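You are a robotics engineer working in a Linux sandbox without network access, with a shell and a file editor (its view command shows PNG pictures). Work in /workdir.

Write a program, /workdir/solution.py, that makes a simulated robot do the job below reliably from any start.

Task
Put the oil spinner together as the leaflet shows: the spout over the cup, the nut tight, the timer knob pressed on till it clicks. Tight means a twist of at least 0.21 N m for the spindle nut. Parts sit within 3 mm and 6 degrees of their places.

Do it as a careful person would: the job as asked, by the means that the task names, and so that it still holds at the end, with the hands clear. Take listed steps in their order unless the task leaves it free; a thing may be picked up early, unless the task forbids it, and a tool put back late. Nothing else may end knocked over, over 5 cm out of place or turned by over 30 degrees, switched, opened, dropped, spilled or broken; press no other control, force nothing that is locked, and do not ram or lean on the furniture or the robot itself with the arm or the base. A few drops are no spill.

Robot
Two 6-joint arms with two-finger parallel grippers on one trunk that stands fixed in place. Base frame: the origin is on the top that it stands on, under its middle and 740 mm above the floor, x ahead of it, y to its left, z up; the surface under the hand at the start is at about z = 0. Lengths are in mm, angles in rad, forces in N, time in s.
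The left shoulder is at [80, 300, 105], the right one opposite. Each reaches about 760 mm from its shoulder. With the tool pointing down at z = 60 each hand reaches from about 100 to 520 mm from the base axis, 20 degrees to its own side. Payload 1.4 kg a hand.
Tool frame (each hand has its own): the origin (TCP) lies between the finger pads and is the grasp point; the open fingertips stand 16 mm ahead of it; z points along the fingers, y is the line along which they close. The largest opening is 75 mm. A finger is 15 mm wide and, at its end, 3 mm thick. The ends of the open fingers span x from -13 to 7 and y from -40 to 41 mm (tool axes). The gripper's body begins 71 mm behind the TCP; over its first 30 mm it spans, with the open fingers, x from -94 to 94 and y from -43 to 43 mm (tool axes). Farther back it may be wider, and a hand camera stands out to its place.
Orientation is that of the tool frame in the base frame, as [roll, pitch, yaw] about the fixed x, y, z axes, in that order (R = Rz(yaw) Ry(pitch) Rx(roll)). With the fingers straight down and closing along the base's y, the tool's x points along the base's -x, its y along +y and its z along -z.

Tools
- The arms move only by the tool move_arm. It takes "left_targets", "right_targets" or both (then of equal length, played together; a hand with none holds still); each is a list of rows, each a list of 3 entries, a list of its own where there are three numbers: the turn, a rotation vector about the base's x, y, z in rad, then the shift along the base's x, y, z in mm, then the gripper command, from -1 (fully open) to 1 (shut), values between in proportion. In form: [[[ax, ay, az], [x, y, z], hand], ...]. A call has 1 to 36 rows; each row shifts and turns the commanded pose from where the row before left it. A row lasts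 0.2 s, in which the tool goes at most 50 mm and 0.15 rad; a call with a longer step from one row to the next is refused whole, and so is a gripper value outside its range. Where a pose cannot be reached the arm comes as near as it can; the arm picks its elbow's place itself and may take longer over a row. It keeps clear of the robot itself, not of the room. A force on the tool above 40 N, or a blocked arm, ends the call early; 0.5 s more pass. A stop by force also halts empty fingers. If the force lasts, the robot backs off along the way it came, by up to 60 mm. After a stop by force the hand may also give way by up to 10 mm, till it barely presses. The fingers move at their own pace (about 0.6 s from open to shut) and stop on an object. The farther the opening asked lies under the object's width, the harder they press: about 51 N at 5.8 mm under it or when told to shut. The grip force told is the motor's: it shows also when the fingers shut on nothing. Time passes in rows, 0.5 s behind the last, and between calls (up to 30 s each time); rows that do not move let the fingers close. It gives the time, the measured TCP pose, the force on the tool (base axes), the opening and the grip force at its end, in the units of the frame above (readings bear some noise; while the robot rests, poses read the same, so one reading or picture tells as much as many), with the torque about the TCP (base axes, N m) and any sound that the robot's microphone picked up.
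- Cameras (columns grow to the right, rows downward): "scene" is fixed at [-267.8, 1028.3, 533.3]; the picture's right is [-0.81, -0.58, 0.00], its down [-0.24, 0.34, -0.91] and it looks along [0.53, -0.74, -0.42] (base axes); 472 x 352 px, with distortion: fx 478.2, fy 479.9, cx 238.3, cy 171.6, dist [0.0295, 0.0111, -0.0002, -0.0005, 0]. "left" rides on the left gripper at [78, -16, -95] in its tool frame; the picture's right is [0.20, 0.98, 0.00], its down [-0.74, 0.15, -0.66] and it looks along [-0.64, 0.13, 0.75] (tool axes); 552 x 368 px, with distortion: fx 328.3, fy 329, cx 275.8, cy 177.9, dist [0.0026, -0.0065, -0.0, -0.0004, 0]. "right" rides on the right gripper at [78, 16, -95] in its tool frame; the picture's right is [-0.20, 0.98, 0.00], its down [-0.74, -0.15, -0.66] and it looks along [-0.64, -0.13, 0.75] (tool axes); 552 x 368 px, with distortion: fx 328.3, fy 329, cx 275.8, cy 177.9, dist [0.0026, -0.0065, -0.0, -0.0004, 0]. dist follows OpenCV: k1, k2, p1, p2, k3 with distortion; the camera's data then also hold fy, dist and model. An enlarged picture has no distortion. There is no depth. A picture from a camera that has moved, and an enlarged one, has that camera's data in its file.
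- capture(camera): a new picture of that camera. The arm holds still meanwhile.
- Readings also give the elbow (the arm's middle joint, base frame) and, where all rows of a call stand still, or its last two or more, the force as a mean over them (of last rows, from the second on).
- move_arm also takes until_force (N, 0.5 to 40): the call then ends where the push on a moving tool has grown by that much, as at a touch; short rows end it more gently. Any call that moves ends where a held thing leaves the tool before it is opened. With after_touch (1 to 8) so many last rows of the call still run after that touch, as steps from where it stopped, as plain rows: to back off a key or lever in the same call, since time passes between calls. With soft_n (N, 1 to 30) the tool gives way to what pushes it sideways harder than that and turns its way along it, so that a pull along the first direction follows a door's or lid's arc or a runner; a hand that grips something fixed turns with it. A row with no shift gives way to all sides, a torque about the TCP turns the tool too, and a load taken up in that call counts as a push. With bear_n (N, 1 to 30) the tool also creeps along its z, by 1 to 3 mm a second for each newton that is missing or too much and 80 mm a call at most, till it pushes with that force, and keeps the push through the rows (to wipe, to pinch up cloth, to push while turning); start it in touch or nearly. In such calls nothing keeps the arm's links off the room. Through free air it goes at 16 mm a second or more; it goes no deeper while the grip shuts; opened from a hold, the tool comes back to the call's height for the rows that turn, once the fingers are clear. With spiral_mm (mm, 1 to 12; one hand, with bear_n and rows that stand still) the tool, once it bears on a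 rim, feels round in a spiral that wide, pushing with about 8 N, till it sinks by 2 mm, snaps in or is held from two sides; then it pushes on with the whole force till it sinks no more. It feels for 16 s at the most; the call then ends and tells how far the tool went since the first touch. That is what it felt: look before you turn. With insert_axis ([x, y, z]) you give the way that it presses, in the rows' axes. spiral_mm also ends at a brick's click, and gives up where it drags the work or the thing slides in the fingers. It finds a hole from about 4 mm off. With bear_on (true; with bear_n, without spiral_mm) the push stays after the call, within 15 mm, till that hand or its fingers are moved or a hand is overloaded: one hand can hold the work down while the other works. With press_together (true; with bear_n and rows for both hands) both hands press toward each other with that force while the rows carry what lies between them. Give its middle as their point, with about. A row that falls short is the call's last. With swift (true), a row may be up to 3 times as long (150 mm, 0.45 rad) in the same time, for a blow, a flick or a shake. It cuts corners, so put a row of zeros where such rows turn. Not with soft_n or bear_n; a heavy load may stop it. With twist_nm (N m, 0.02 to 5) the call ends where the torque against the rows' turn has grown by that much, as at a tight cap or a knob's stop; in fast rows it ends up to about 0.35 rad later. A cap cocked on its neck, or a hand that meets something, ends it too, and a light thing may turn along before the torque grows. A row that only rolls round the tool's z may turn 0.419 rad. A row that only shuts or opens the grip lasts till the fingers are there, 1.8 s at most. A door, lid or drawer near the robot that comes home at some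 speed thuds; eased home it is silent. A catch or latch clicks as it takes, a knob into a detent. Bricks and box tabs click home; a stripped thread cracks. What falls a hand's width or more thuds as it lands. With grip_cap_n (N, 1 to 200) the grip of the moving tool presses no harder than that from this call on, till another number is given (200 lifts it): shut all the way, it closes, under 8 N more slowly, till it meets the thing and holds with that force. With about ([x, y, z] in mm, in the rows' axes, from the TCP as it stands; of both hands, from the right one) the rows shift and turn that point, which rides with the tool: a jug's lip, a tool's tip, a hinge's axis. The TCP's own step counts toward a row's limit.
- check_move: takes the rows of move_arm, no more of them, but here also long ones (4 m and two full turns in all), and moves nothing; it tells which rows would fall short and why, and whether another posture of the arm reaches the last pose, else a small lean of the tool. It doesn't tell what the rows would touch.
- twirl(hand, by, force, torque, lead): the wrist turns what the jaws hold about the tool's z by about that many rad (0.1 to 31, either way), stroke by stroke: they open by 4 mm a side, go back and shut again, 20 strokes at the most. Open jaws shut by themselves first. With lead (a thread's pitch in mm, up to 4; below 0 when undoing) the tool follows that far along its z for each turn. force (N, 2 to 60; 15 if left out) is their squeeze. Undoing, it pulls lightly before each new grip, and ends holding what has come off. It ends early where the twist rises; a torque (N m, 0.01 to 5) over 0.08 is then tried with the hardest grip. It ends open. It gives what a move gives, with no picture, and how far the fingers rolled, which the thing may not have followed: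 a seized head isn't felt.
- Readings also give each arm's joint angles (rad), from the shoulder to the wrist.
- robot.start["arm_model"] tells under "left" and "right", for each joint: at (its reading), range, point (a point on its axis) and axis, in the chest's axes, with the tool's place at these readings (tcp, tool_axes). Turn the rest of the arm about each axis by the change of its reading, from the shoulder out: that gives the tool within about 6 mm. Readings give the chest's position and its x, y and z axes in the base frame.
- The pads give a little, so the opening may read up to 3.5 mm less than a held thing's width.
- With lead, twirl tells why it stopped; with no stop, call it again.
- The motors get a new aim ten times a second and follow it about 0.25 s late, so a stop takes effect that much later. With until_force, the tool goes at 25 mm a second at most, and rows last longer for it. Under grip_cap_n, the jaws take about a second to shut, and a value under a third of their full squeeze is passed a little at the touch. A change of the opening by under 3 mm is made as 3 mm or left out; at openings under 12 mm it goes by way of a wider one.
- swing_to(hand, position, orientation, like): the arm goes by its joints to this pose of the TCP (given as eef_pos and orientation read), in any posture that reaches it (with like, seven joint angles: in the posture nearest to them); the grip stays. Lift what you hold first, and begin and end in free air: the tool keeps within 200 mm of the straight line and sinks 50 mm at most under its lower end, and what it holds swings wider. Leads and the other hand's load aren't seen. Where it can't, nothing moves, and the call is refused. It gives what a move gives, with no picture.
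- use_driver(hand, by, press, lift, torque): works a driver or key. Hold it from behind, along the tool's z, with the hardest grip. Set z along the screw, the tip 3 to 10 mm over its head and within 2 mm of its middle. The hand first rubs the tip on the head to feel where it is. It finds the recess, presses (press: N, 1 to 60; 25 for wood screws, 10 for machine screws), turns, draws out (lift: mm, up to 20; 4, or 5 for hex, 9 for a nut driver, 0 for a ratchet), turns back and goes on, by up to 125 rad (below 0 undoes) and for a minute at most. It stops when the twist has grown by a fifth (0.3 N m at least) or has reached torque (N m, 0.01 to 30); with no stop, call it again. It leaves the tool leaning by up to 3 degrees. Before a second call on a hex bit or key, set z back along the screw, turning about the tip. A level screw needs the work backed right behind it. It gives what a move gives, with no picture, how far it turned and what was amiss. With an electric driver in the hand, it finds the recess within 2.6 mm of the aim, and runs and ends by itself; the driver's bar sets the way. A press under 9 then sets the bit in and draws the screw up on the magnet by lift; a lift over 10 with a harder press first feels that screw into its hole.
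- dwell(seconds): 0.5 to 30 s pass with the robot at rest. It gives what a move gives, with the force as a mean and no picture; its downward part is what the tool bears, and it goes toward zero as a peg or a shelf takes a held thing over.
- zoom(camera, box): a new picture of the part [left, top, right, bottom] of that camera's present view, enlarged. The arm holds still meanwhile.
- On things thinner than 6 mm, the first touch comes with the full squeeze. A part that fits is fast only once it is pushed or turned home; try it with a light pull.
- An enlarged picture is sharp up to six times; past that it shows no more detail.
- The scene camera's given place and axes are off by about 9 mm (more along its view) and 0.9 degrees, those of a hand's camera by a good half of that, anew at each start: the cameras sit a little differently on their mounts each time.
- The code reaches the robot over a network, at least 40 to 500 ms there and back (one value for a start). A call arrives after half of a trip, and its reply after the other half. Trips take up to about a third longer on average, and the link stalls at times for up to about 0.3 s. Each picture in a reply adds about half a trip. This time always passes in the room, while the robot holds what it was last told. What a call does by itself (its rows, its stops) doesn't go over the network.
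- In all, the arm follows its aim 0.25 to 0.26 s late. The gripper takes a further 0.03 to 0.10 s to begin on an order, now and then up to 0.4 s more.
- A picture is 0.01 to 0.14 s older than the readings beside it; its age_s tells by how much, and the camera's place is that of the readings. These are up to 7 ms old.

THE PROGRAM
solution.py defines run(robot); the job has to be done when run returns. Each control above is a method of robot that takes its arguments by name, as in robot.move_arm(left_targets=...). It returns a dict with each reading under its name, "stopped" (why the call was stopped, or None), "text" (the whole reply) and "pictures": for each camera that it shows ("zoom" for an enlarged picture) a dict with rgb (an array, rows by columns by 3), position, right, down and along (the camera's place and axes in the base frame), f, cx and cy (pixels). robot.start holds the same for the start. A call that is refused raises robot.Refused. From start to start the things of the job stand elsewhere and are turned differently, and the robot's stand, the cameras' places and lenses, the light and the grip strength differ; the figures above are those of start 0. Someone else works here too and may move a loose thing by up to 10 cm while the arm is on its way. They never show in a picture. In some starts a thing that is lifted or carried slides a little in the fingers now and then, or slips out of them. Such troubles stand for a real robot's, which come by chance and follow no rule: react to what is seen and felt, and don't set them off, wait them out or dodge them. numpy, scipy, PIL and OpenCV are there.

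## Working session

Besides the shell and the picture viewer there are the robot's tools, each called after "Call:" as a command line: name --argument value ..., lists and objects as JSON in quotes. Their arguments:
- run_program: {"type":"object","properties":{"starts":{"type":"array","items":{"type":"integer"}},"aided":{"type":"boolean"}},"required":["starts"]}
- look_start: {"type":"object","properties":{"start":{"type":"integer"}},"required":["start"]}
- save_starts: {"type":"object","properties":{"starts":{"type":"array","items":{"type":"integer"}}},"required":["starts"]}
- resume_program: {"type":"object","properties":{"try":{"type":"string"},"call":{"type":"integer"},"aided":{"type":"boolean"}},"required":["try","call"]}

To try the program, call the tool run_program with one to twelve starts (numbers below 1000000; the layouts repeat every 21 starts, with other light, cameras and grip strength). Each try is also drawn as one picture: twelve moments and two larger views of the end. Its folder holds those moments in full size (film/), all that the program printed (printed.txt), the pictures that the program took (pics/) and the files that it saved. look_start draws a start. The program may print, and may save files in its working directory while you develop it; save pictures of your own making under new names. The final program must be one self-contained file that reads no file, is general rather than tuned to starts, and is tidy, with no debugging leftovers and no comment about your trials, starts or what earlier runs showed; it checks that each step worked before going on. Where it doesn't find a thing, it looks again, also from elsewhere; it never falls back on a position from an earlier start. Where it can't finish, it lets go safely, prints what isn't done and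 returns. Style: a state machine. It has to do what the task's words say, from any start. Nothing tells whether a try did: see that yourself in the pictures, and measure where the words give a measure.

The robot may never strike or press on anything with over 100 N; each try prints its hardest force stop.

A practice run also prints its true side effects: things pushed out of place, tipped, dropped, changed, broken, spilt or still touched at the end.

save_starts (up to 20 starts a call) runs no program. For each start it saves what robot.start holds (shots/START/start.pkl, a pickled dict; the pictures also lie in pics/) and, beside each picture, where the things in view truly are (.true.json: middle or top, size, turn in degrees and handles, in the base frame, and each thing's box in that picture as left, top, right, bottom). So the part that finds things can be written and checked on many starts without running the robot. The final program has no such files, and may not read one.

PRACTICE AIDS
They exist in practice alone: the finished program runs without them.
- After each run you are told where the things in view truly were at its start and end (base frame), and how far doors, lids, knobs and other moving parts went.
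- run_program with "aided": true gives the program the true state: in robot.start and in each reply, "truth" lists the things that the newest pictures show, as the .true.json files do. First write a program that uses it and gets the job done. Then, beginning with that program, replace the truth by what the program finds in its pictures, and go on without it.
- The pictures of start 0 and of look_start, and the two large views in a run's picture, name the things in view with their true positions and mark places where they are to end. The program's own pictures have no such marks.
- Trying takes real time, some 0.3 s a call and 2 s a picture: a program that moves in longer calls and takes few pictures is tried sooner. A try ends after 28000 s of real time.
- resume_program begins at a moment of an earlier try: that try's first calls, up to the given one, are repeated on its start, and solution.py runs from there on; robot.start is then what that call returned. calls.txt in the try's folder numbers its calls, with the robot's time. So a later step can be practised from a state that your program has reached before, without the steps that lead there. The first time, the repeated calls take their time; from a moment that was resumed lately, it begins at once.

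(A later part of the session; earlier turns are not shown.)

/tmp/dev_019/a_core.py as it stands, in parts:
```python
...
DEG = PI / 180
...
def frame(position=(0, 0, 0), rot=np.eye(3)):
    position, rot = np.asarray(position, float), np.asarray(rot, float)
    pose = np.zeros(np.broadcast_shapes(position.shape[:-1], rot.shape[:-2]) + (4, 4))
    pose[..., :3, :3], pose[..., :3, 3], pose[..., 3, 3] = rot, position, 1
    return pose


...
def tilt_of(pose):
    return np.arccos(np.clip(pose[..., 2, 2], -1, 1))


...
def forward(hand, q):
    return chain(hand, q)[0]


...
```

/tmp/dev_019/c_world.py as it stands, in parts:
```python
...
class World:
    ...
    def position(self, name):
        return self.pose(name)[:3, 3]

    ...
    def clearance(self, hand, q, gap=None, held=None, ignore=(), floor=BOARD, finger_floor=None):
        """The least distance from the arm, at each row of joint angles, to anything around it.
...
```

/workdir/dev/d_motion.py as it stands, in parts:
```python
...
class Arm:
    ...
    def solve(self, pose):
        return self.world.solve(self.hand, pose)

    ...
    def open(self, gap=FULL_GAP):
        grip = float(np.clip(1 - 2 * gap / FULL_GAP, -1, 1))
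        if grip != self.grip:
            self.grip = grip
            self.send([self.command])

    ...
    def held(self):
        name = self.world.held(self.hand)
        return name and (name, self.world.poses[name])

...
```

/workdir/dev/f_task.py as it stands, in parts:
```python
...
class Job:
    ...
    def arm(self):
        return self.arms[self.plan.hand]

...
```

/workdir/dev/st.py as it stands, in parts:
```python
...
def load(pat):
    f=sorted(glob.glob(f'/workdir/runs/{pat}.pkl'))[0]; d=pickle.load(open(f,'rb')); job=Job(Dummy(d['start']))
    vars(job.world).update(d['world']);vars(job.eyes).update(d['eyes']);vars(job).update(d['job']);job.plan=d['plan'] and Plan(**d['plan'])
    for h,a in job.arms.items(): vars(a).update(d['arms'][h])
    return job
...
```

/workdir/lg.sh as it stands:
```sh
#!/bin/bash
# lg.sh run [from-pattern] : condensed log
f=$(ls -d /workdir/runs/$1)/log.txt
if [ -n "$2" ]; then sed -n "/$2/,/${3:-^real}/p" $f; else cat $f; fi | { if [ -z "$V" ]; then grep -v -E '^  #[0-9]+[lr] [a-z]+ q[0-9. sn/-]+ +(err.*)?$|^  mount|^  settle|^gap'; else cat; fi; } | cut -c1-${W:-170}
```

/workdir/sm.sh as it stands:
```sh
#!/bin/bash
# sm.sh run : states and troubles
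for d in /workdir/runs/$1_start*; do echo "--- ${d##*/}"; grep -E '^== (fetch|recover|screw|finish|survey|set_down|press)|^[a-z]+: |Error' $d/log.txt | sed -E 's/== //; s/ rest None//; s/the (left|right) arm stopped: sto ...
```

View /tmp/m.png

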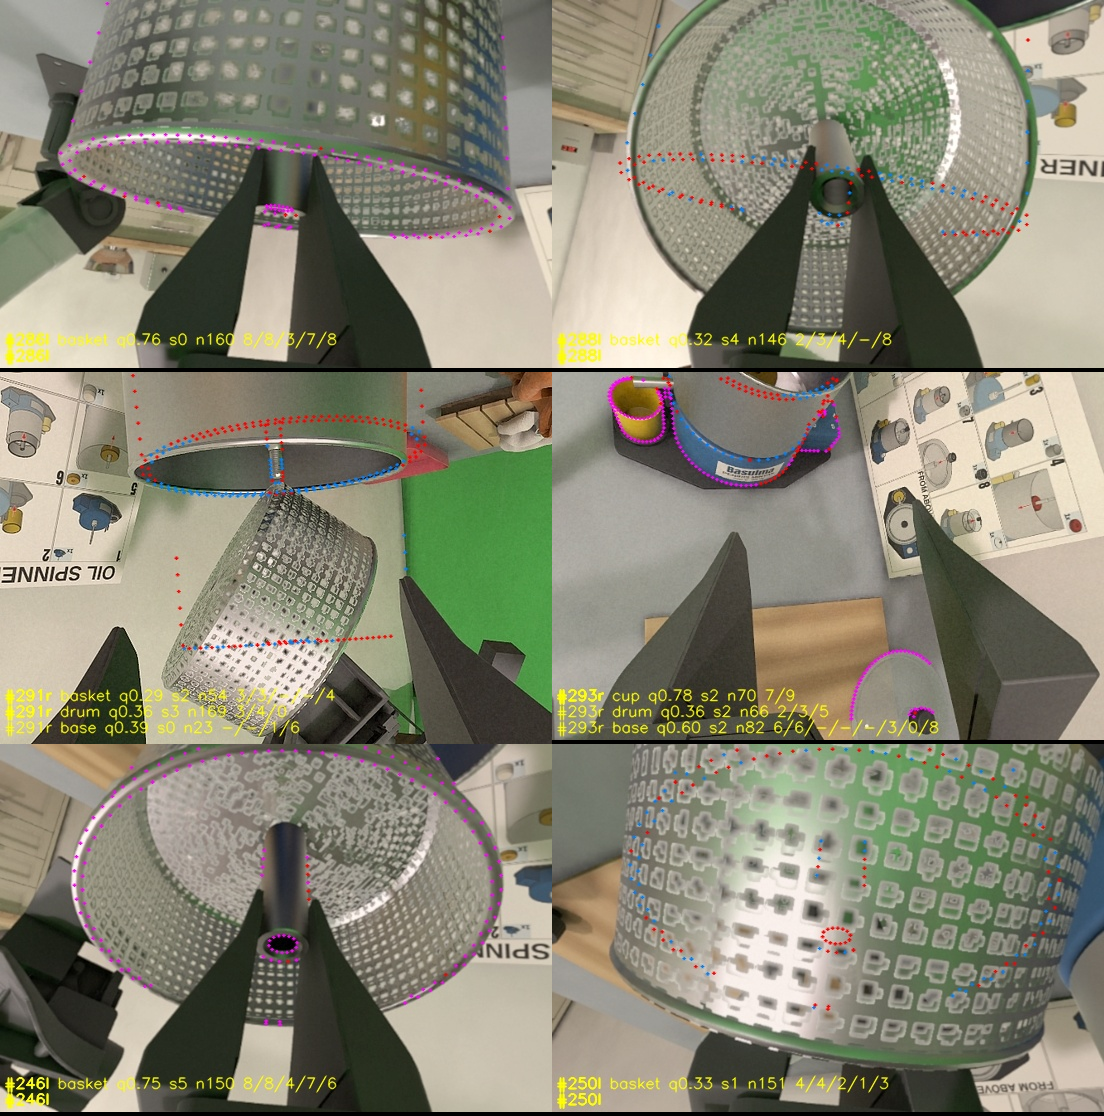

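```bash
cd /workdir; cat dev/c_world.py; cat dev/st.py dev/t34.py; ls runs/020_start15/st02*
```

```text
# ---------------------------------------------------------------- what is known of the world

ARM_DOUBT = np.concatenate([np.array([0.6, 0.8, 0.8, 3.0, 1.6, 2.4]) * DEG, np.array([0, 0.1, 0.15, 0.3, 0.4, 0.4]) * DEG,
                            np.array([0.12, 0.15, 0.15, 0.25, 0.25, 0.25]) * DEG, spread([3, 3, 6], 0.5),
                            spread(2.5, [0.4, 0.8, 0.1])])
OFFSETS, FLEX, WANDER, MOUNT, STAND = (slice(k, k + 6) for k in range(0, 30, 6))
LEAFLET_X = 535.0


class World:
    """A Kalman filter over both arms' errors and the poses of the parts.

    An arm's true joints are its readings plus fixed offsets, flex under gravity and a
    slowly wandering rest; the arm as a whole also stands a little off. A part's pose is
    kept relative to what carries it: the table (None), the spinner's base or a hand.
    """

    def __init__(self, mounts, joints):
        self.mounts, self.joints, self.first_joints = mounts, dict(joints), joints
        self.slots = {hand: slice(30 * i, 30 * i + 30) for i, hand in enumerate(HANDS)}
        self.slots.update({name: slice(60 + 6 * i, 66 + 6 * i) for i, name in enumerate(SHAPES)})
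        self.state = np.zeros(60 + 6 * len(SHAPES))
        self.covariance = np.diag(np.concatenate([ARM_DOUBT, ARM_DOUBT, np.zeros(6 * len(SHAPES))]) ** 2)
        self.poses, self.carrier = {}, {}
        self.gap = dict.fromkeys(HANDS, FULL_GAP)
        self.evidence = dict.fromkeys(SHAPES, 0.0)
        self.daring = 0.0

    def sure(self, name):
        return self.evidence[name] >= 1

    @property
    def unexplored(self):
        """The height up to which there may be things that have not been located."""
        tops = [SHAPES[name].skin[:, 2].max() for name in SHAPES if not self.sure(name) and not self.carrier.get(name)]
        return max(tops + [41.0]) + 14

    def held(self, hand):
        return next((name for name in self.poses if self.carrier[name] == hand), None)

    def load(self, hand):
        name = self.held(hand)
        if name is None:
            return 0.0, np.zeros(3)
        return SHAPES[name].mass, apply(self.poses[name], [UP * SHAPES[name].height / 3])[0]

    def joint_errors(self, hand, q, state=None):
        arm = (self.state if state is None else state)[..., self.slots[hand]]
        return arm[..., OFFSETS] + arm[..., FLEX] * gravity_torques(hand, q, self.load(hand)) + arm[..., WANDER]

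    def stand(self, hand, state=None):
        """How the whole arm is displaced. In its first posture the TCP is about where it reads."""
        arm, first = (self.state if state is None else state)[..., self.slots[hand]], self.first_joints[hand]
        offset = forward(hand, first + arm[..., OFFSETS])[..., :3, 3]
        return frame(forward(hand, first)[:3, 3]) @ from_twist(arm[..., STAND]) @ frame(-offset)

    def forward(self, hand, q, state=None):
        """The tool's true pose at some joint readings."""
        return self.stand(hand, state) @ forward(hand, q + self.joint_errors(hand, q, state))

    def solve(self, hand, pose):
        """The joint readings at which the tool truly has some pose(s)."""
        q = solve(hand, inverse(self.stand(hand)) @ pose)
        return q - self.joint_errors(hand, q - self.state[self.slots[hand]][OFFSETS])

    def tool(self, hand, state=None):
        return self.forward(hand, self.joints[hand], state)

    def links(self, hand):
        centres, radii = link_spheres(hand, self.joints[hand] + self.joint_errors(hand, self.joints[hand]))
        return apply(self.stand(hand), centres), radii

    def mount(self, hand, state=None):
        return self.mounts[hand] @ from_twist((self.state if state is None else state)[..., self.slots[hand]][..., MOUNT])

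    def camera(self, hand, state=None):
        return self.tool(hand, state) @ self.mount(hand, state)

    def pose(self, name, state=None):
        if name in HANDS:
            return self.tool(name, state)
        pose = self.poses[name] if state is None else self.poses[name] @ from_twist(state[..., self.slots[name]])
        return pose if self.carrier[name] is None else self.pose(self.carrier[name], state) @ pose

    def position(self, name):
        return self.pose(name)[:3, 3]

    def read(self, hand, joints, gap):
        """Takes new readings; the farther the arm went, the less its wandering error stays the same."""
        travel = np.linalg.norm(joints - self.joints[hand])
        kept = np.exp(-travel / 1.0 - (0.01 if travel > 0.004 else 0))
        index = np.arange(len(self.state))[self.slots[hand]][WANDER]
        self.state[index] *= kept
        self.covariance[index] *= kept
        self.covariance[:, index] *= kept
        self.covariance[index, index] += (1 - kept ** 2) * ARM_DOUBT[WANDER] ** 2
        self.joints[hand], self.gap[hand] = joints, gap

    def put(self, name, pose, doubt, carrier=None):
        """Starts a part's estimate afresh from a pose in the base frame."""
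        slot = self.slots[name]
        self.poses[name] = pose if carrier is None else inverse(self.pose(carrier)) @ pose
        self.carrier[name] = carrier
        self.covariance[slot], self.covariance[:, slot] = 0, 0
        self.covariance[slot, slot] = np.diag(doubt ** 2)

    def hand_over(self, name, carrier):
        """Gives a part another carrier, keeping what is known of its pose."""
        states = self.state + 1e-5 * np.vstack([np.zeros(len(self.state)), np.eye(len(self.state))])
        poses = self.pose(name, states)
        if carrier:
            poses = inverse(self.pose(carrier, states)) @ poses
        change = np.eye(len(self.state))
        change[self.slots[name]] = to_twist(inverse(poses[0]) @ poses[1:]).T / 1e-5
        self.covariance = change @ self.covariance @ change.T
        self.poses[name], self.carrier[name] = poses[0], carrier

    def loosen(self, name, covariance):
        self.covariance[self.slots[name], self.slots[name]] += covariance

    def spin(self, name, angle, doubt):
        """Turns a part about its own axis, with some new doubt of that turn."""
        change = np.eye(len(self.state))
        change[self.slots[name], self.slots[name]] = np.kron(np.eye(2), turn(2, -angle))
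        self.covariance = change @ self.covariance @ change.T
        self.poses[name] = self.poses[name] @ frame(rot=turn(2, angle))
        self.loosen(name, np.diag([0, 0, 0, 0, 0, doubt ** 2]))

    def about_pads(self, name, doubt):
        """The covariance that a held part's pose gets from sliding and turning between the pads (tool axes)."""
        back = inverse(self.poses[name])
        lever = np.kron(np.eye(2), back[:3, :3])
        lever[:3, 3:] = np.cross(apply(back, [PAD])[0], back[:3, :3].T).T
        return lever @ np.diag(doubt ** 2) @ lever.T

    def snapshot(self):
        return self.state.copy(), self.covariance.copy(), dict(self.poses), dict(self.carrier)

    def restore(self, snapshot):
        self.state, self.covariance, self.poses, self.carrier = (item.copy() for item in snapshot)

    def linearise(self, viewer, name, state):
        """A thing's pose in a hand's camera or in a part's frame, and how its twist changes with the state."""
        step = 1e-5
        states = state + step * np.vstack([np.zeros(len(state)), np.eye(len(state))])
        poses = inverse((self.camera if viewer in HANDS else self.pose)(viewer, states)) @ self.pose(name, states)
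        return poses[0], to_twist(inverse(poses[0]) @ poses[1:]).T / step

    def expect(self, viewer, name):
        pose, jacobian = self.linearise(viewer, name, self.state)
        return pose, jacobian @ self.covariance @ jacobian.T + np.diag(spread(0.1, 0.03) ** 2)

    def update(self, hand, name, fit):
        change = np.zeros(len(self.state))
        for _ in range(3):
            pose, jacobian = self.linearise(hand, name, self.state + change)
            twist = to_twist(inverse(fit.pose) @ pose) - jacobian @ change
            cross = self.covariance @ jacobian.T
            gain = cross @ np.linalg.inv(np.eye(6) + fit.information @ jacobian @ cross)
            change = gain @ (fit.vector - fit.information @ twist)
        self.state += change
        self.covariance -= gain @ fit.information @ cross.T
        self.covariance = (self.covariance + self.covariance.T) / 2
        for part in self.poses:
            self.poses[part] = self.poses[part] @ from_twist(self.state[self.slots[part]])
        self.state[60:] = 0

    def hidden(self, eye, points, ignore=(), hands=HANDS):
        """Which points (base frame) the parts and the arms hide from an eye."""
        result = np.zeros(np.broadcast_shapes(eye.shape, points.shape)[:-1], bool)
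        for name in self.poses:
            if name not in ignore:
                back = inverse(self.pose(name))
                result |= behind_solids(apply(back, eye), apply(back, points), SHAPES[name].opaque)
        for hand in hands:
            back = inverse(self.tool(hand))
            result |= behind_gripper(apply(back, eye), apply(back, points), self.gap[hand], 1.5)
            centres, radii = self.links(hand)
            result |= behind_spheres(eye, points, centres[4:], 0.7 * radii[4:])
        return result

    def clearance(self, hand, q, gap=None, held=None, ignore=(), floor=BOARD, finger_floor=None):
        """The least distance from the arm, at each row of joint angles, to anything around it.

        held is a (name, pose in the tool) pair. floor is the height below which things may lie.
        An arm that is to be ignored is taken to wait at its home. The robot keeps clear of its
        own body anyway, so that may be taken to be slimmer by the world's daring.
        """
        q = q + self.joint_errors(hand, q)
        points, radii, tool_count = arm_spheres(hand, q, self.gap[hand] if gap is None else gap, self.mounts[hand])
        if held:
            skin = apply(forward(hand, q) @ held[1], SHAPES[held[0]].skin).astype(np.float32)
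            points = np.concatenate([skin, points], 1)
            radii = np.concatenate([np.zeros(skin.shape[1], np.float32), radii])
            tool_count += skin.shape[1]
        shoulder, elbow = chain(hand, q)[1][:2]
        upper = np.stack([shoulder + share * (elbow - shoulder) for share in (0, 0.25, 0.5)], 1)
        own = np.linalg.norm(points[:, :tool_count:2, None] - upper[:, None], axis=-1).min(-1) - 54
        foot = (foot_distance(points[:, :tool_count]) - radii[:tool_count]).min(1)
        points = apply(self.stand(hand), points)
        x, y, z = np.moveaxis(points, -1, 0)
        floor = np.where(radii > 0, floor, floor if finger_floor is None else finger_floor)
        spinner_y = self.position("base")[1] if "base" in self.poses else 0.0
        leaflet = np.maximum(np.maximum((LEAFLET_X + 0.58 * z - x) * 0.86, abs(y - spinner_y) - 250), z - 270)
        pole = np.hypot(x + np.maximum(z - 60, 0) * 0.15, y) - 55
        least = (np.minimum(np.minimum(z - floor, 730 - x), np.minimum(leaflet, pole)) - radii).min(1)
        for name in self.poses:
            if name not in ignore and self.carrier[name] != hand:
                local = apply(inverse(self.pose(name)).astype(np.float32), points)
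                least = np.minimum(least, solid_distance(local, radii, SHAPES[name].solids))
        other = link_spheres(OTHER[hand], home(OTHER[hand])) if OTHER[hand] in ignore else self.links(OTHER[hand])
        least = np.minimum(least, sphere_distance(points[:, ::2], radii[::2], *other) - 20)
        return np.minimum(least, np.minimum(foot, (own - radii[:tool_count:2]).min(1)) + self.daring)


def solid_distance(points, radii, solids):
    least = np.full(len(points), 1e3)
    reach = max(np.hypot(x, y) + radius for x, y, radius, *_ in solids)
    near = (np.hypot(points[..., 0], points[..., 1]) < reach + radii + 40) & (points[..., 2] < SPINDLE_TOP + radii + 40)
    if near.any():
        rows, columns = np.nonzero(near)
        px, py, pz = points[near].T
        distance = np.full(len(rows), 1e3)
        for x, y, radius, low, high, wall in solids:
            out = np.hypot(px - x, py - y) - radius
            out = np.maximum(out, -out - wall) if wall else out
            over = np.maximum(low - pz, pz - high)
            gap = np.hypot(np.maximum(out, 0), np.maximum(over, 0)) + np.minimum(np.maximum(out, over), 0)
            distance = np.minimum(distance, gap)
        np.minimum.at(least, rows, distance - radii[columns])
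    return least


def foot_distance(points):
    """The distance to the nearer of the boxes that the robot keeps free round the arms' feet."""
    out = np.stack([abs(points[..., 0] - 66) - 41, abs(abs(points[..., 1]) - 300) - 114, points[..., 2] - 57], -1)
    return np.linalg.norm(out.clip(0), axis=-1) + out.max(-1).clip(None, 0)


def sphere_distance(points, radii, centres, sizes):
    squares = (points ** 2).sum(-1)[..., None] - 2 * points @ centres.T + (centres ** 2).sum(-1)
    return ((np.sqrt(np.maximum(squares, 0)) - sizes).min(-1) - radii).min(-1)


def link_spheres(hand, q):
    """A few large spheres that cover a whole arm."""
    tool, (shoulder, elbow, wrist, middle) = chain(hand, q)
    gripper = apply(tool, [[0, -30, -8], [0, 30, -8], [-45, -25, -62], [-45, 25, -62], [-44, 0, -125],
                           [80, 0, -100], [30, 0, -110]])
    links = [shoulder - 70 * UP, middle] + [a + share * (b - a) for a, b in ((shoulder, elbow), (elbow, wrist))
                                            for share in (0.1, 0.4, 0.7, 1.0)]
    return np.vstack([gripper, links]), np.array([30, 30, 62, 62, 50, 34, 25, 60, 70] + [55] * 8)


def gripper_spheres(gap, mount):
    """Points with radii on the gripper and its camera, in the tool's frame."""
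    camera = mount[:3, 3] - 6 * mount[:3, 2]
    stalk = [camera + share * (np.array([-18, 0, -118]) - camera) for share in np.linspace(0.15, 0.9, 7)]
    fingers = [(FINGER + [0, gap / 2, 0]) * [1, side, 1] for side in (1, -1)]
    motors = [[-44, 0, -108], [-44, 0, -135], [-44, 0, -166], [-85, 0, -103]]
    points = np.vstack([camera, stalk, motors, *fingers, HOUSING])
    radii = np.zeros(len(points))
    radii[:12] = [14] + [7] * 7 + [32, 32, 36, 20]
    return points, radii


def arm_spheres(hand, q, gap, mount):
    """Points with radii on the gripper and the outer links, for rows of joint angles."""
    tool, (_, elbow, wrist, middle) = chain(hand, q)
    local, radii = gripper_spheres(gap, mount)
    outward = (turn(2, q[:, 0]) @ turn(1, q[:, 1:4].sum(-1) - PI))[..., 0]
    links = [middle + 55 * outward, middle + 80 * outward, (wrist + middle) / 2]
    links += [wrist + share * (elbow - wrist) for share in (0, 0.2, 0.4, 0.6, 0.8)]
    points = np.concatenate([apply(tool, local), np.stack(links, 1)], 1)
    return points.astype(np.float32), np.concatenate([radii, [38, 38, 40] + [48] * 5]).astype(np.float32), len(local)
import sys,pickle,glob,re,time; sys.path.insert(0,'/workdir'); import solution as S; import numpy as np
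from solution import *
class Dummy:
    class Refused(Exception): pass
    def __init__(s,start): s.start=start
def load(pat):
    f=sorted(glob.glob(f'/workdir/runs/{pat}.pkl'))[0]; d=pickle.load(open(f,'rb')); job=Job(Dummy(d['start']))
    vars(job.world).update(d['world']);vars(job.eyes).update(d['eyes']);vars(job).update(d['job']);job.plan=d['plan'] and Plan(**d['plan'])
    for h,a in job.arms.items(): vars(a).update(d['arms'][h])
    return job
def picture(run,call):
    import json
    calls=[l.split() for l in open(f'/workdir/runs/{run}/calls.txt') if l[0].isdigit()]
    ids=[int(c[0]) for c in calls if c[-1] in('capture','zoom')]
    files=sorted(f for f in glob.glob(f'/workdir/runs/{run}/pics/*.png') if '/000_' not in f)
    f=files[ids.index(call)];d=json.load(open(f[:-3]+'json'));d['rgb']=cv2.imread(f)[...,::-1];return d,f
from st import *
run,hand,a,b=sys.argv[1],sys.argv[2],int(sys.argv[3]),int(sys.argv[4])
log=pickle.load(open(f'/workdir/runs/{run}/log.pkl','rb'))['log']
cmd=tool_reading(hand,log[0][2])
for i,(n,k,r) in enumerate(log):
    if n=='move_arm' and hand+'_targets' in k:
        for sp,sh,g in k[hand+'_targets']:
            cmd=frame(cmd[:3,3]+sh,Rotation.from_rotvec(sp).as_matrix()@cmd[:3,:3])
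        q=joint_reading(hand,r)
        if a<=i<=b:
            print(i,len(k[hand+'_targets']),'q',(q/DEG).round(1),'lag',((solve(hand,cmd)-q)/DEG).round(1),np.array(r[hand+'_contact_force']),[l for l in r['text'].split('\n') if not l.startswith(('left_','right_','time','chest','head pan','left joints','right joints','truth','stops so'))])
        if r['stopped']: cmd=tool_reading(hand,r)
runs/020_start15/st0201_carry.pkl
runs/020_start15/st0207_enter.pkl
runs/020_start15/st0222_lower.pkl
runs/020_start15/st0225_check.pkl
runs/020_start15/st0227_choose.pkl
runs/020_start15/st0232_fetch.pkl
runs/020_start15/st0242_carry.pkl
runs/020_start15/st0247_carry.pkl
runs/020_start15/st0247_enter.pkl
runs/020_start15/st0247_recover.pkl
runs/020_start15/st0247_set_down.pkl
runs/020_start15/st0263_choose.pkl
runs/020_start15/st0266_choose.pkl
runs/020_start15/st0266_recover.pkl
runs/020_start15/st0274_fetch.pkl
runs/020_start15/st0286_carry.pkl
runs/020_start15/st0293_enter.pkl
```

```bash
cd /workdir/dev; export OMP_NUM_THREADS=1; python3 t34.py 020_start15 left 240 252; python3 t34.py 020_start15 left 284 290; cat > t40.py <<'E'
from st import *
run,pat,hand,calls=sys.argv[1],sys.argv[2],sys.argv[3],list(map(int,sys.argv[4:]))
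job=load(run+'/'+pat);w=job.world;arm=job.arms[hand]
log=pickle.load(open(f'/workdir/runs/{run}/log.pkl','rb'))['log']
print({n:w.position(n) for n in w.poses})
cmd=forward(hand,arm.command)
for i in calls:
    n,k,r=log[i]
    for sp,sh,g in k[hand+'_targets']:
        cmd=frame(cmd[:3,3]+sh,Rotation.from_rotvec(sp).as_matrix()@cmd[:3,:3]);q=solve(hand,cmd)
        P=w.forward(hand,q)@arm.held()[1] if arm.held() else w.forward(hand,q)
        print(i,(q/DEG).round(0),P[:3,3],f'tilt {tilt_of(P)/DEG:.0f}',w.clearance(hand,q[None],held=arm.held()),w.clearance(hand,q[None]))
E
python3 t40.py 020_start15 st0286_carry left 287
```

```text
240 2 q [-74.9  28.   85.   28.9   1.5   3.3] lag [-0.2  1.1 -1.2 -0.7  0.4  0.3] [-0.6  3.1  0.5] []
241 8 q [-74.8  27.1  76.8  37.9   1.5   3.3] lag [-0.2 -2.3 -1.5 -0.7  0.1  0.4] [ 1.3 -0.3 -3.2] []
243 18 q [-31.7  -1.   62.7  80.2  -7.7  -9.1] lag [-0.  -0.8 -2.1  0.   0.2  0. ] [-0.1 -0.8 -2.2] []
249 15 q [-67.5  23.7  77.3  67.5   4.2  29.4] lag [-0.5  0.8 -0.1 -0.1  0.6  0.7] [-0.8 -0.5 -0.4] []
251 5 q [-67.5  22.7  81.8  63.8   4.   29.1] lag [-0.2  2.   1.9 -2.9 -0.4 -0.4] [ 0.7  0.1 11.5] []
252 2 q [-67.5  22.6  81.9  63.7   3.9  29.1] lag [-0.2  2.5  2.2 -3.4 -0.5  0.3] [-0.1  1.6 12.3] []
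284 2 q [-74.4  -7.5 129.8  19.8   1.2   4.6] lag [-0.4 -0.  -0.6 -0.5 -0.2  0.5] [-0.5  0.6 -0.3] []
285 8 q [-74.3 -10.1 121.9  29.8   1.3   4.5] lag [-0.5 -1.2 -1.8 -0.3  0.3  0.6] [ 0.4  0.1 -2.7] []
287 15 q [-31.3  -1.6  61.   75.4 -14.   -9.8] lag [ 0.3  0.7  0.7  4.3  4.2 -1.4] [-0.2 -0.2  3.2] []
{'base': array([323.9, 127.3,   0. ]), 'drum': array([323.3, 127.1,  83. ]), 'knob': array([217.1, 378.5,   8.4]), 'hub': array([325.5, 126.9, 118. ]), 'cup': array([194.9, 126.5,   7.9]), 'seal': array([324.8, 127.3, 105.5]), 'basket': array([157.5, -15.5,  40. ]), 'nut': array([ 190.8, -328.3,    7.5]), 'lid': array([ 516.5, -334.1,    3.8])}
287 [-73.  -9. 118.  31.   1.   4.] [165.3 -27.3  57. ] tilt 1 [38.1] [68.9]
287 [-71.  -9. 115.  34.   0.   3.] [178.6 -26.2  69. ] tilt 1 [46.1] [58.4]
287 [-68.  -8. 110.  38.  -1.   2.] [198.1 -22.5  87.1] tilt 1 [30.8] [42.1]
287 [-64.  -8. 106.  42.  -2.   1.] [217.1 -16.5 105.1] tilt 1 [14.8] [28.7]
287 [-61.  -7. 101.  46.  -2.  -1.] [235.3  -8.4 123. ] tilt 1 [-1.4] [21.9]
287 [-57.  -6.  96.  50.  -3.  -2.] [252.5   1.8 140.8] tilt 1 [1.8] [18.2]
287 [-53.  -5.  92.  54.  -4.  -3.] [268.5  14.  158.5] tilt 1 [-0.7] [15.8]
287 [-50.  -5.  87.  58.  -5.  -5.] [283.   28.1 175.9] tilt 1 [3.7] [10.6]
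287 [-46.  -4.  82.  62.  -6.  -6.] [296.   44.  193.1] tilt 1 [0.7] [27.]
287 [-43.  -3.  77.  66.  -7.  -7.] [307.1  61.5 209.9] tilt 1 [0.1] [44.]
287 [-39.  -3.  72.  71.  -8.  -8.] [316.1  80.4 226.4] tilt 1 [13.7] [66.4]
287 [-35.  -2.  67.  75.  -9. -10.] [322.9 100.6 242.4] tilt 2 [23.7] [90.8]
287 [-32.  -1.  63.  78.  -9. -11.] [326.1 114.7 252.8] tilt 2 [30.6] [107.4]
287 [-31.  -1.  62.  80. -10. -11.] [327.3 121.8 257.9] tilt 2 [35.6] [115.5]
287 [-31.  -1.  62.  80. -10. -11.] [327.3 121.8 257.9] tilt 2 [35.6] [115.5]
```

```bash
cd /workdir; V=1 W=170 ./lg.sh 020_start13 "== fetch hub #272" "== recover" | grep -v -E "^  settle|^gap|^  mount" | tail -20; ls runs/020_start13/st02[78]*; cd dev; export OMP_NUM_THREADS=1; python3 t34.py 020_start13 right 280 290
```

```text
  #354l hub q0.87 s1 n34 9/1  err [13.  -4.  -3.8] tilt 14.7/15
doubt [0.7 0.9 1.  0.3 0.3 2.5]
align [-33.   43.6  35.6  11.6   9.2   2.1] 0.7 ['hub']
  #356r drum q0.06 s3 n54 0/1 REJ 
  #356r hub q0.77 s0 n68 8/8  err [14.  -4.  -3.9] tilt 14.7/15
  #357l base q0.02 s0 n56 0/-/0/0 REJ 
  #357l drum q0.13 s3 n120 1/2/0 REJ 
  #357l seal q0.01 s0 n49 0/0 REJ 
  #357l hub q0.95 s0 n32 10  err [13.9 -3.9 -3.9] tilt 14.7/15
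  #367r drum q0.05 s0 n57 0/1 REJ 
  #367r hub q0.69 s1 n67 6/9  err [12.7 -4.7 -4. ] tilt 6.6/7
  #368l base q0.02 s0 n56 0/-/0/0 REJ 
  #368l drum q0.12 s1 n120 1/1/0 REJ 
  #368l seal q0.01 s0 n49 0/0 REJ 
  #368l hub q0.92 s3 n39 9  err [13.4 -2.9 -5. ] tilt 7.2/7
doubt [1.  0.9 1.1 0.5 0.5 3.8]
align [-34.3  45.2  32.3   5.3   5.   -0.2] 0.9 ['hub']
  #369 move_arm STOP stopped in row 8 (right hand): the arm was blocked (hand on something outside); the commanded pose is now the measured one ['stopped in row 8 (right 
hub: the right arm stopped: stopped in row 8 (right hand): the arm was blocked (hand on something outside); the commanded pose is now the measured one
== recover hub #369 t772
runs/020_start13/st0272_fetch.pkl
runs/020_start13/st0287_carry.pkl
280 2 q [66.1 47.8 60.  41.4 -2.4 -6.5] lag [ 0.2  0.2 -0.3  0.5 -0.1  0.6] [1.  1.8 2.3] []
281 2 q [66.1 47.7 59.8 41.3 -2.4 -6.6] lag [ 0.2  0.2 -2.1  0.5 -0.1  0. ] [-1.  -2.4 -1.1] []
283 2 q [66.2 47.7 59.7 40.7 -3.1 -6.9] lag [ 0.2  0.2 -0.9  0.  -0.3 -0.7] [ 0.7  0.8 -0.7] []
284 2 q [66.1 47.8 59.6 41.1 -3.  -7.1] lag [ 0.3  0.1 -0.9  1.6 -0.2 -0.6] [ 0.  -1.3 -0.2] []
285 2 q [66.2 47.7 59.7 41.4 -3.  -7.3] lag [ 0.3  0.2 -0.9  1.2 -0.1 -0.5] [ 0.8 -1.2  0.1] []
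286 8 q [66.2 47.7 51.7 50.4 -3.1 -7.3] lag [ 0.3  1.2 -3.8  0.7 -0.  -0. ] [-1.3 -5.1 -3.9] []
288 15 q [45.5 17.3 56.7 67.7  7.1  0.9] lag [-3.3 -1.9 -1.5 10.2 -5.9  0.6] [ 1.  14.1  0.3] []
```

```bash
cd /workdir; for s in 7 19; do W=2500 ./sm.sh 020 | grep -A1 "020_start$s\$"; done; cat dev/e_plan.py
```

```text
--- 020_start7
survey base #16 t36 | cup: it is no longer where it lay | cup #37 t96 left/-5 m22 | knob #70 t169 left/-0 m8 rest [113.6  -2.   60.2] | set_down knob #83 t189 | drum #100 t219 left/45 m16 rest [426.1 466.6   8.3] | set_down drum #113 t237 | drum #127 t263 left/50 m19 | seal #170 t333 left/25 m11 | hub #205 t391 left/25 m12 | basket #243 t445 left/35 m9 | nut #282 t506 right/35 m13 | screw nut #321 t550 | lid #496 t918 right/40 m21 | knob #550 t991 right/60 m7 | press knob #581 t1024 | knob:  the arm was blocked | press knob #602 t1044 | knob: the right arm stopped: out of reach | press knob #626 t1066 | knob:  the arm was blocked | set_down knob #629 t1071 | knob: the arm finds no place to set it down | set_down knob #630 t1076 | knob: the arm finds no place to set it down | set_down knob #630 t1076 | knob: the arm finds no place to set it down | set_down knob #630 t1076 | knob: the arm finds no place to set it down | set_down knob #630 t1076 | knob: the arm finds no place to set it down | set_down knob #630 t1076 | knob: the arm finds no place to set it down | finish knob #630 t1076 | set_down knob #630 t1076 | 
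--- 020_start19
survey base #16 t38 | cup #47 t120 left/40 m19 | drum #85 t185 left/45 m22 | seal #130 t269 left/25 m11 | hub #164 t332 left/25 m12 | basket #203 t394 left/35 m9 | basket: the left arm stopped: out of reach | nut #246 t470 left/30 m14 | screw nut #277 t513 | lid #423 t868 right/60 m21 | knob #485 t999 left/-35 m8 rest [311.3  46.4  59.9] | set_down knob #495 t1010 | knob:  the held thing left the tool | knob #506 t1047 left/-35 m8 rest [311.3  46.5  60. ] | set_down knob #518 t1065 | knob #542 t1112 right/-35 m7 | knob:  the held thing left the tool | knob: no arm can bring it to its place | knob: no arm can bring it to its place | knob: no arm can bring it to its place | knob: no arm can bring it to its place | knob: no arm can bring it to its place | knob: no arm can bring it to its place | knob: no arm can bring it to its place | finish knob #569 t1161 | 


# ---------------------------------------------------------------- planning

HEADINGS = np.arange(-180, 180, 6) * DEG
APPROACH = 42.0
LIFT = 40.0
ENOUGH = 7.0


@dataclass
class Plan:
    """A hand, its pose in the part's frame, and a resting place on the way (None: straight to the seat)."""
    hand: str
    grasp: np.ndarray
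    rest: np.ndarray = None
    margin: float = 0.0


def seat_of(name):
    """A part's final pose in the spinner's frame; the drum's spout points to the cup."""
    return frame(SHAPES[name].seat, turn(2, PI))


def open_gap(name, slack):
    return min(SHAPES[name].grip_width + slack + (8 if name == "drum" else 0), FULL_GAP)


def grasps_of(name):
    """Tool poses in a part's frame, and their leans. Along a row they differ only by the part's symmetry."""
    shape = SHAPES[name]
    if name == "drum":
        lean, side, place = (a.reshape(-1, 1) for a in np.meshgrid(np.arange(40, 76, 5) * DEG, (1, -1), HEADINGS))
        pads = np.stack([shape.radius * np.cos(place), shape.radius * np.sin(place), shape.grip_height + 0 * place], -1)
        return frame(pads, attitude(place + side * 86 * DEG, lean)) @ frame(-PAD), lean[:, 0]
    lean, heading = np.meshgrid(np.arange(-55, 76, 5) * DEG, HEADINGS, indexing="ij")
    return frame(shape.grip_height * UP, attitude(heading, lean)) @ frame(-PAD), lean[:, 0]


def tipped(grasps, angle):
    """The turn of a part about its foot that makes the fingers lean more, which lets the arm reach farther."""
    axes = grasps[..., :3, :3]
    return frame(rot=axes @ turn(1, -angle) @ np.swapaxes(axes, -1, -2))


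def longest_run(flags):
    """The start and length of the longest stretch of true flags on a ring."""
    runs = [(np.argmin(np.append(np.roll(flags, -first), False)), first) for first in range(len(flags))]
    return max(runs)[::-1]


def roomiest(margins):
    """The index of a good margin on a ring that also has good neighbours."""
    return np.argmax(margins + gaussian_filter1d(margins.clip(0), 3, mode="wrap") * (margins > margins.max() - 3))


class Planner:
    """Chooses hands, grasps and resting places by the margin (mm) that they leave to obstacles and joint limits."""

    def __init__(self, world):
        self.world = world

    def margins(self, hand, name, ways, gap, ground, allowance=0.0):
        """The least margin over several arrays of tool poses."""
        joints = [self.world.solve(hand, tools) for tools in ways]
        margin = np.minimum(100 * np.min([joint_room(q) for q in joints], axis=0), 22.0)
        for q in joints:
            fine = margin > 2
            margin[~fine] = 0
            if fine.any():
                free = self.world.clearance(hand, q[fine], gap, None, [name, OTHER[hand]], BOARD, ground - 9)
                margin[fine] = np.minimum(margin[fine], free + allowance)
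        return margin

    def at_rest(self, hand, name, pose, grasps, own=True):
        """Margins for taking a part from a place, or for setting it down there."""
        tools, gap = pose @ grasps, open_gap(name, 16)
        margin = self.margins(hand, name, [tools, tools @ frame(-APPROACH * UP), shifted(tools, LIFT * UP)], gap,
                              min(pose[2, 3], BOARD))
        if not own:
            return margin
        points, radii = gripper_spheres(gap, self.world.mounts[hand])
        return np.minimum(margin, 3 * solid_distance(apply(grasps[:, 0], points), radii, SHAPES[name].solids)[:, None])

    def at_seat(self, hand, name, grasps, tip=4 * DEG):
        """Margins for lowering a part into its seat. The drum may come in tipped; the knob's place is always narrow."""
        shape, seat = SHAPES[name], self.world.pose("base") @ seat_of(name)
        ways = [shifted(seat @ tipped(grasps, share * tip * (name == "drum")) @ grasps, rise * UP)
                for share, rise in zip((0, 0.5, 1), np.linspace(shape.fall, shape.hover + 8, 3))]
        return self.margins(hand, name, ways, open_gap(name, 4), 6, 6 * (name == "knob"))

    def later(self, name, work):
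        """Does some planning work in the world as it will be when a part's turn comes."""
        now = self.world.snapshot()
        for earlier in ORDER[:ORDER.index(name)]:
            self.world.put(earlier, self.world.pose("base") @ seat_of(earlier), np.zeros(6), "base")
        result = work()
        self.world.restore(now)
        return result

    def seating_pose(self, hand, name):
        """The best pose in which the held part can come to its seat, and its margin."""
        grasp = inverse(self.world.poses[name])
        if name == "drum":
            tips = np.arange(0, 11, 2) * DEG
            margins = np.concatenate([self.at_seat(hand, name, grasp[None], tip) for tip in tips])
            return seat_of(name) @ tipped(grasp, tips[margins.clip(None, 10).argmax()]), margins.max()
        spins = frame(rot=turn(2, np.arange(0, 360, 2) * DEG))
        margins = self.at_seat(hand, name, spins @ grasp)
        return seat_of(name) @ spins[roomiest(margins)], margins.max()

    def resting_poses(self, hand, name, rest):
        spins = frame(rot=turn(2, np.zeros(1) if name == "drum" else HEADINGS))
        return rest @ spins, self.at_rest(hand, name, rest, (spins @ inverse(self.world.poses[name]))[None], False)[0]

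    def stroke(self):
        """The hand, lean and first and last heading of the longest clockwise sweep round the nut."""
        options, leans = [], np.arange(20, 66, 5) * DEG
        lean, heading = np.meshgrid(leans, HEADINGS, indexing="ij")
        seat = self.world.position("base") + (SHAPES["nut"].seat[2] + SHAPES["nut"].grip_height) * UP
        tools = frame(seat, attitude(heading, lean)) @ frame(-PAD)
        for hand in HANDS:
            margins = self.margins(hand, "nut", [tools, shifted(tools, 8 * UP)], open_gap("nut", 14), 6)
            for row, margin in zip(leans, margins):
                first, count = longest_run(margin > 6)
                span = min(count - 1, 26) * 6 * DEG
                middle = HEADINGS[first] + (count - 1) * 3 * DEG
                options.append((span - 0.5 * row, hand, row, middle + span / 2, middle - span / 2))
        return max(options)[1:]

    def resting_places(self, name, lay):
        """Free poses where a part can be set down to be taken anew, the likelier ones first."""
        world, shape = self.world, SHAPES[name]
        places = block(np.arange(130, 480, 25), np.arange(-400, 440, 25), [BOARD / 2])
        poses = frame(places[np.argsort(np.hypot(places[:, 0] - 250, places[:, 1] - world.position("base")[1] / 2))])
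        if name == "drum":
            places = lay[:3, 3] + block((0, -40), (0, -40, 40), [0])
            poses = frame(places[:, None], turn(2, np.arange(0, 360, 20) * DEG)).reshape(-1, 4, 4)
        skins = apply(poses, shape.skin)
        free = foot_distance(skins).min(1) - 10
        for other in world.poses:
            if other != name:
                local = apply(inverse(world.pose(other)), skins)
                free = np.minimum(free, solid_distance(local, np.zeros(len(shape.skin)), SHAPES[other].solids))
        poses = poses[free > (12 if name == "drum" else 25)]
        return list(poses[:30] if name == "drum" else poses[:100:4])

    def ledges(self, name):
        """Raised places on the spinner from which the knob can be taken at a steep lean."""
        if name != "knob":
            return []
        corners = [[132, 15, 60], [132, -15, 60], [0, 0, SHAPES["lid"].seat[2] + SHAPES["lid"].height]]
        return [self.world.pose("base") @ frame(place) for place in corners[:2 + (self.world.carrier.get("lid") == "base")]]

    def plan(self, name, rested=False, shunned=()):
        """The best way to bring a part nearer to its seat; None if there is none."""
        grasps, leans = grasps_of(name)
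        pose = self.world.pose(name)
        liking = -abs(leans / DEG - SHAPES[name].lean) * 0.08
        taking = {hand: self.at_rest(hand, name, pose, grasps) for hand in HANDS}
        if max(margins.max() for margins in taking.values()) < 3:
            return None
        seating = self.later(name, lambda: {hand: self.at_seat(hand, name, grasps).max(1) for hand in HANDS})
        for hand, grasp in shunned:
            taking[hand][np.linalg.norm(grasps[..., :3, :3] - grasp[:3, :3], axis=(-1, -2)) < 0.5] -= 5

        def best(leaving, rest):
            options = []
            for hand in HANDS:
                margin = np.minimum(taking[hand].max(1), leaving[hand])
                row = np.argmax(margin + liking * (margin > ENOUGH) - 9 * (margin <= ENOUGH))
                options.append(Plan(hand, grasps[row, roomiest(taking[hand][row])], rest, margin[row]))
            return max(options, key=lambda option: option.margin)

        choice = best(seating, None)
        if choice.margin > (3 if rested else ENOUGH):
            return choice
        for rest in self.ledges(name) + self.resting_places(name, pose):
            if name != "drum" and np.linalg.norm((rest - pose)[:3, 3]) < 15:
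                continue
            onward = self.later(name, lambda: max(np.minimum(self.at_rest(hand, name, rest, grasps).max(1),
                                                             seating[hand]).max() for hand in HANDS))
            if onward > choice.margin + 1.5:
                option = best({hand: np.minimum(self.at_rest(hand, name, rest, grasps).max(1), 4 + onward)
                               for hand in HANDS}, rest)
                option.margin = min(option.margin, onward) - 1.5
                choice = max(choice, option, key=lambda plan: plan.margin)
            if choice.margin > min(11, max(row.max() for row in seating.values()) - 3):
                break
        return choice if choice.margin > 1.5 else None
```

```bash
cd /workdir; V=1 W=170 ./lg.sh 020_start7 "== fetch knob #550" "== set_down knob #630" | grep -v -E "^  settle|^gap|^  mount|^doubt" | grep -v -E "^  #[0-9]+[lr] (cup|seal|nut|lid|hub|basket|spout|drum|base) " | head -70; cd dev; python3 t34.py 020_start7 right 578 600
```

```text
== fetch knob #550 t991 right lean 60 m7 rest None
  #553r knob q0.84 s18 n73 9/7  err [-3.7 -2.3 -1.6] tilt 1.7/0
  #555r knob q0.63 s3 n67 7/5  err [-3.7 -2.2 -1.5] tilt 1.7/0
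  #558r knob q0.67 s3 n67 7/6  err [-3.8 -2.1 -1.4] tilt 1.7/0
  #561r knob q0.68 s0 n54 7/6  err [-4.3 -3.4 -3.7] tilt 0.7/0
== carry knob #561 t1004
  #564r knob q0.69 s0 n54 7/7  err [-5.2 -2.5 -5.4] tilt 0.3/1
  #566r knob q0.69 s0 n53 7/6  err [-4.5 -2.8 -5.1] tilt 0.8/1
  #567l knob q0.65 s18 n42 7/5  err [-3.3 -2.4 -3.8] tilt 4.4/1
  #569r knob q0.71 s1 n55 8/6  err [-3.7 -3.2 -2.3] tilt 1.5/4
  #571r knob q0.71 s0 n56 7/6  err [-4.  -2.7 -2.8] tilt 1.9/4
  #572l knob q0.64 s9 n44 7/5  err [-3.4 -2.  -3.5] tilt 3.7/4
== enter knob #572 t1018
  #574r knob q0.72 s0 n54 8/6  err [-3.  -2.  -2.7] tilt 0.0/1
  #575l knob q0.42 s0 n44 4/4  err [-2.9 -1.9 -2.7] tilt 0.1/1
align [-0.9  0.7 -1.5 -0.1  0.2 -0.2] 0.4 ['base', 'knob']
  #577r knob q0.70 s0 n54 7/6  err [-2.7 -2.3 -2.3] tilt 0.9/1
  #578l knob q0.58 s0 n42 6/5  err [-2.7 -2.3 -2.3] tilt 1.0/1
align [-0.3 -0.3 -1.1 -0.9 -0.1  0.4] 0.3 ['base', 'knob']
descend -0.5 [-0.4  0.5  1.2 -1.  -0.1  0.3] F[-0.7  0.3  0.8] T[-6. -5. -1.]
  #580r knob q0.65 s1 n53 7/6  err [-2.6 -1.8 -2.9] tilt 1.1/1
  #581l knob q0.46 s0 n41 5/4  err [-2.8 -2.  -3. ] tilt 1.0/1
entered [ 0.1  0.3 -7.8 -0.9 -0.2  0.3]
== press knob #581 t1024
push 8 [ 0.4  1.8 -3.3 -0.  -0.1  0.8] F[1.5 3.  8.8] T[ 11. -15.   5.]
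push 12 [ 0.3  3.5 -4.7  0.3 -0.1  0.5] F[ 1.8  2.7 11.4] T[ 10. -15.   2.]
  #584 move_arm STOP stopped in row 3 (right hand): the arm was blocked; the commanded pose is now the measured one ['stopped in row 3 (right hand): the arm was blocked; 
knob: the right arm stopped: stopped in row 3 (right hand): the arm was blocked; the commanded pose is now the measured one
== recover knob #584 t1028
== carry knob #585 t1030
  #587r knob q0.68 s0 n53 7/6  err [-2.2 -3.  -2.3] tilt 0.7/1
  #589r knob q0.66 s0 n53 7/6  err [-2.3 -2.6 -2.2] tilt 0.9/1
  #590l knob q0.67 s2 n46 7/8  err [-2.5 -2.8 -2. ] tilt 0.7/1
  #592r knob q0.67 s0 n54 7/6  err [-2.6 -3.7 -3.5] tilt 1.3/2
  #594r knob q0.66 s0 n53 7/6  err [-2.7 -3.6 -3.6] tilt 1.7/2
  #595l knob q0.71 s0 n45 7/7  err [-2.8 -3.7 -3.7] tilt 2.1/2
== enter knob #595 t1038
  #598r knob q0.67 s0 n53 7/6  err [-2.9 -3.6 -4. ] tilt 1.1/1
  #599l knob q0.68 s3 n43 7/6  err [-2.3 -2.9 -3.7] tilt 0.9/1
align [-0.5 -0.6 -0.5 -0.5 -0.5  0.2] 0.4 ['base', 'knob']
descend -0.5 [-0.1 -0.8 -1.  -0.5 -0.6  0.3] F[-0.7  0.2  1.2] T[-4.  0.  1.]
  #601r knob q0.65 s1 n52 7/6  err [-2.2 -2.  -3.2] tilt 1.0/1
  #602l knob q0.71 s1 n42 7/6  err [-2.4 -2.4 -3.4] tilt 0.9/1
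entered [ -0.3  -0.1 -10.2  -0.3  -0.7  -0. ]
== press knob #602 t1044
push 8 [-0.8  2.7 -5.1  0.2 -0.1  0.3] F[0.6 0.6 9.7] T[  9. -16.   6.]
  #604 move_arm STOP None ["right hand out of reach, approached as far as the arm can: row 2 (row 2: the arm would meet the robot's body; short by 13.0 mm and 0.052 rad)"
knob: the right arm stopped: out of reach
== recover knob #604 t1046
== carry knob #605 t1048
  #608r knob q0.68 s0 n54 7/6  err [-1.  -1.2 -1.7] tilt 1.3/1
  #610r knob q0.67 s0 n54 7/6  err [-1.  -1.2 -2.2] tilt 1.5/1
  #611l knob q0.65 s6 n36 7/4  err [-1.8 -2.1 -2.7] tilt 0.6/1
  #613r knob q0.67 s0 n53 7/6  err [-2.6 -2.6 -1.3] tilt 0.9/1
  #615r knob q0.66 s0 n53 7/6  err [-2.4 -3.  -0.5] tilt 1.0/1
  #616l knob q0.68 s22 n46 7/8  err [-2.7 -2.8 -1.4] tilt 2.0/1
== enter knob #616 t1059
  #618r knob q0.66 s2 n53 7/6  err [-3.1 -3.5 -2.4] tilt 0.2/2
  #619l knob q0.57 s0 n46 5/7  err [-2.5 -3.  -2.4] tilt 0.4/2
align [-1.6  1.7 -2.1 -0.4  0.2  1.3] 0.4 ['base', 'knob']
  #622r knob q0.64 s1 n54 7/6  err [-2.5 -3.1 -2.9] tilt 0.7/3
  #623l knob q0.62 s2 n46 6/6  err [-2.4 -2.9 -2.9] tilt 0.8/3
align [-0.1  0.1  0.3 -0.8  0.1  2.4] 0.3 ['base', 'knob']
descend -0.5 [-0.4  0.2  5.  -1.2  0.3  2.3] F[-1.5 -7.6  7.6] T[-11.   5.  -2.]
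  #625r knob q0.62 s1 n50 6/6  err [-2.6 -3.1 -3.5] tilt 1.3/3
  #626l knob q0.47 s1 n45 5/6  err [-2.6 -3.1 -3.2] tilt 1.5/3
entered [ 0.1  0.1 -3.9 -1.5  0.2  2.8]
== press knob #626 t1066
push 8 [ 1.1  2.6 -0.5 -0.7 -0.   3.1] F[3.9 6.8 4. ] T[ 6. -7.  2.]
  #628 move_arm STOP stopped in row 3 (right hand): the arm was blocked; the commanded pose is now the measured one ['stopped in row 3 (right hand): the arm was blocked; 
579 5 q [ 89.3 -21.5 146.7   6.3 -29.5 -27.1] lag [-0.1  1.5 -1.1  1.1 -0.9 -2.4] [-0.7  0.3  0.8] []
582 3 q [ 89.3 -21.1 147.1   6.  -29.3 -26.3] lag [ 0.   2.6  0.8 10.6  1.9 -2.9] [1.5 3.  8.8] []
583 3 q [ 89.3 -21.1 147.3   6.3 -29.6 -26.5] lag [ 0.   3.4  1.9 13.8  3.4 -2.7] [ 1.8  2.7 11.4] []
584 3 q [ 89.3 -21.  147.1   5.7 -29.8 -27.7] lag [ 0.1  4.2  3.2 17.7  4.7 -1.5] [-1.5 -0.1  0.5] ['stopped in row 3 (right hand): the arm was blocked; the commanded pose is now the measured one']
585 6 q [ 89.2 -22.5 144.4  11.4 -29.4 -27.2] lag [ 0.1 -1.  -1.8  0.6 -0.3 -0.5] [ 0.8  1.8 -1.9] []
586 6 q [ 85.6 -31.3 132.6  26.1 -16.1 -14.1] lag [-0.3 -0.2 -2.   0.   1.2 -0.7] [-1.8 -0.1 -2. ] []
591 5 q [ 86.  -29.6 143.2  14.5 -15.9 -14.7] lag [-0.4  0.6  0.2 -1.8  1.4 -1.8] [ 0.3 -0.1  1.2] []
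596 7 q [ 81.9 -26.9 148.4   3.9 -12.7 -12.1] lag [-0.3  0.4  0.5 -1.7  1.1 -0.9] [-0.4  0.1  1.3] []
597 2 q [ 81.9 -27.  148.4   4.5 -12.7 -12.7] lag [-0.2  0.1 -0.7  0.2  0.4 -1.9] [-0.3 -0.9  0.5] []
600 6 q [ 82.  -25.4 151.1   0.3 -12.7 -12.8] lag [-0.3  0.3  0.2 -1.5  0.4 -1.3] [-0.7  0.2  1.2] []
```

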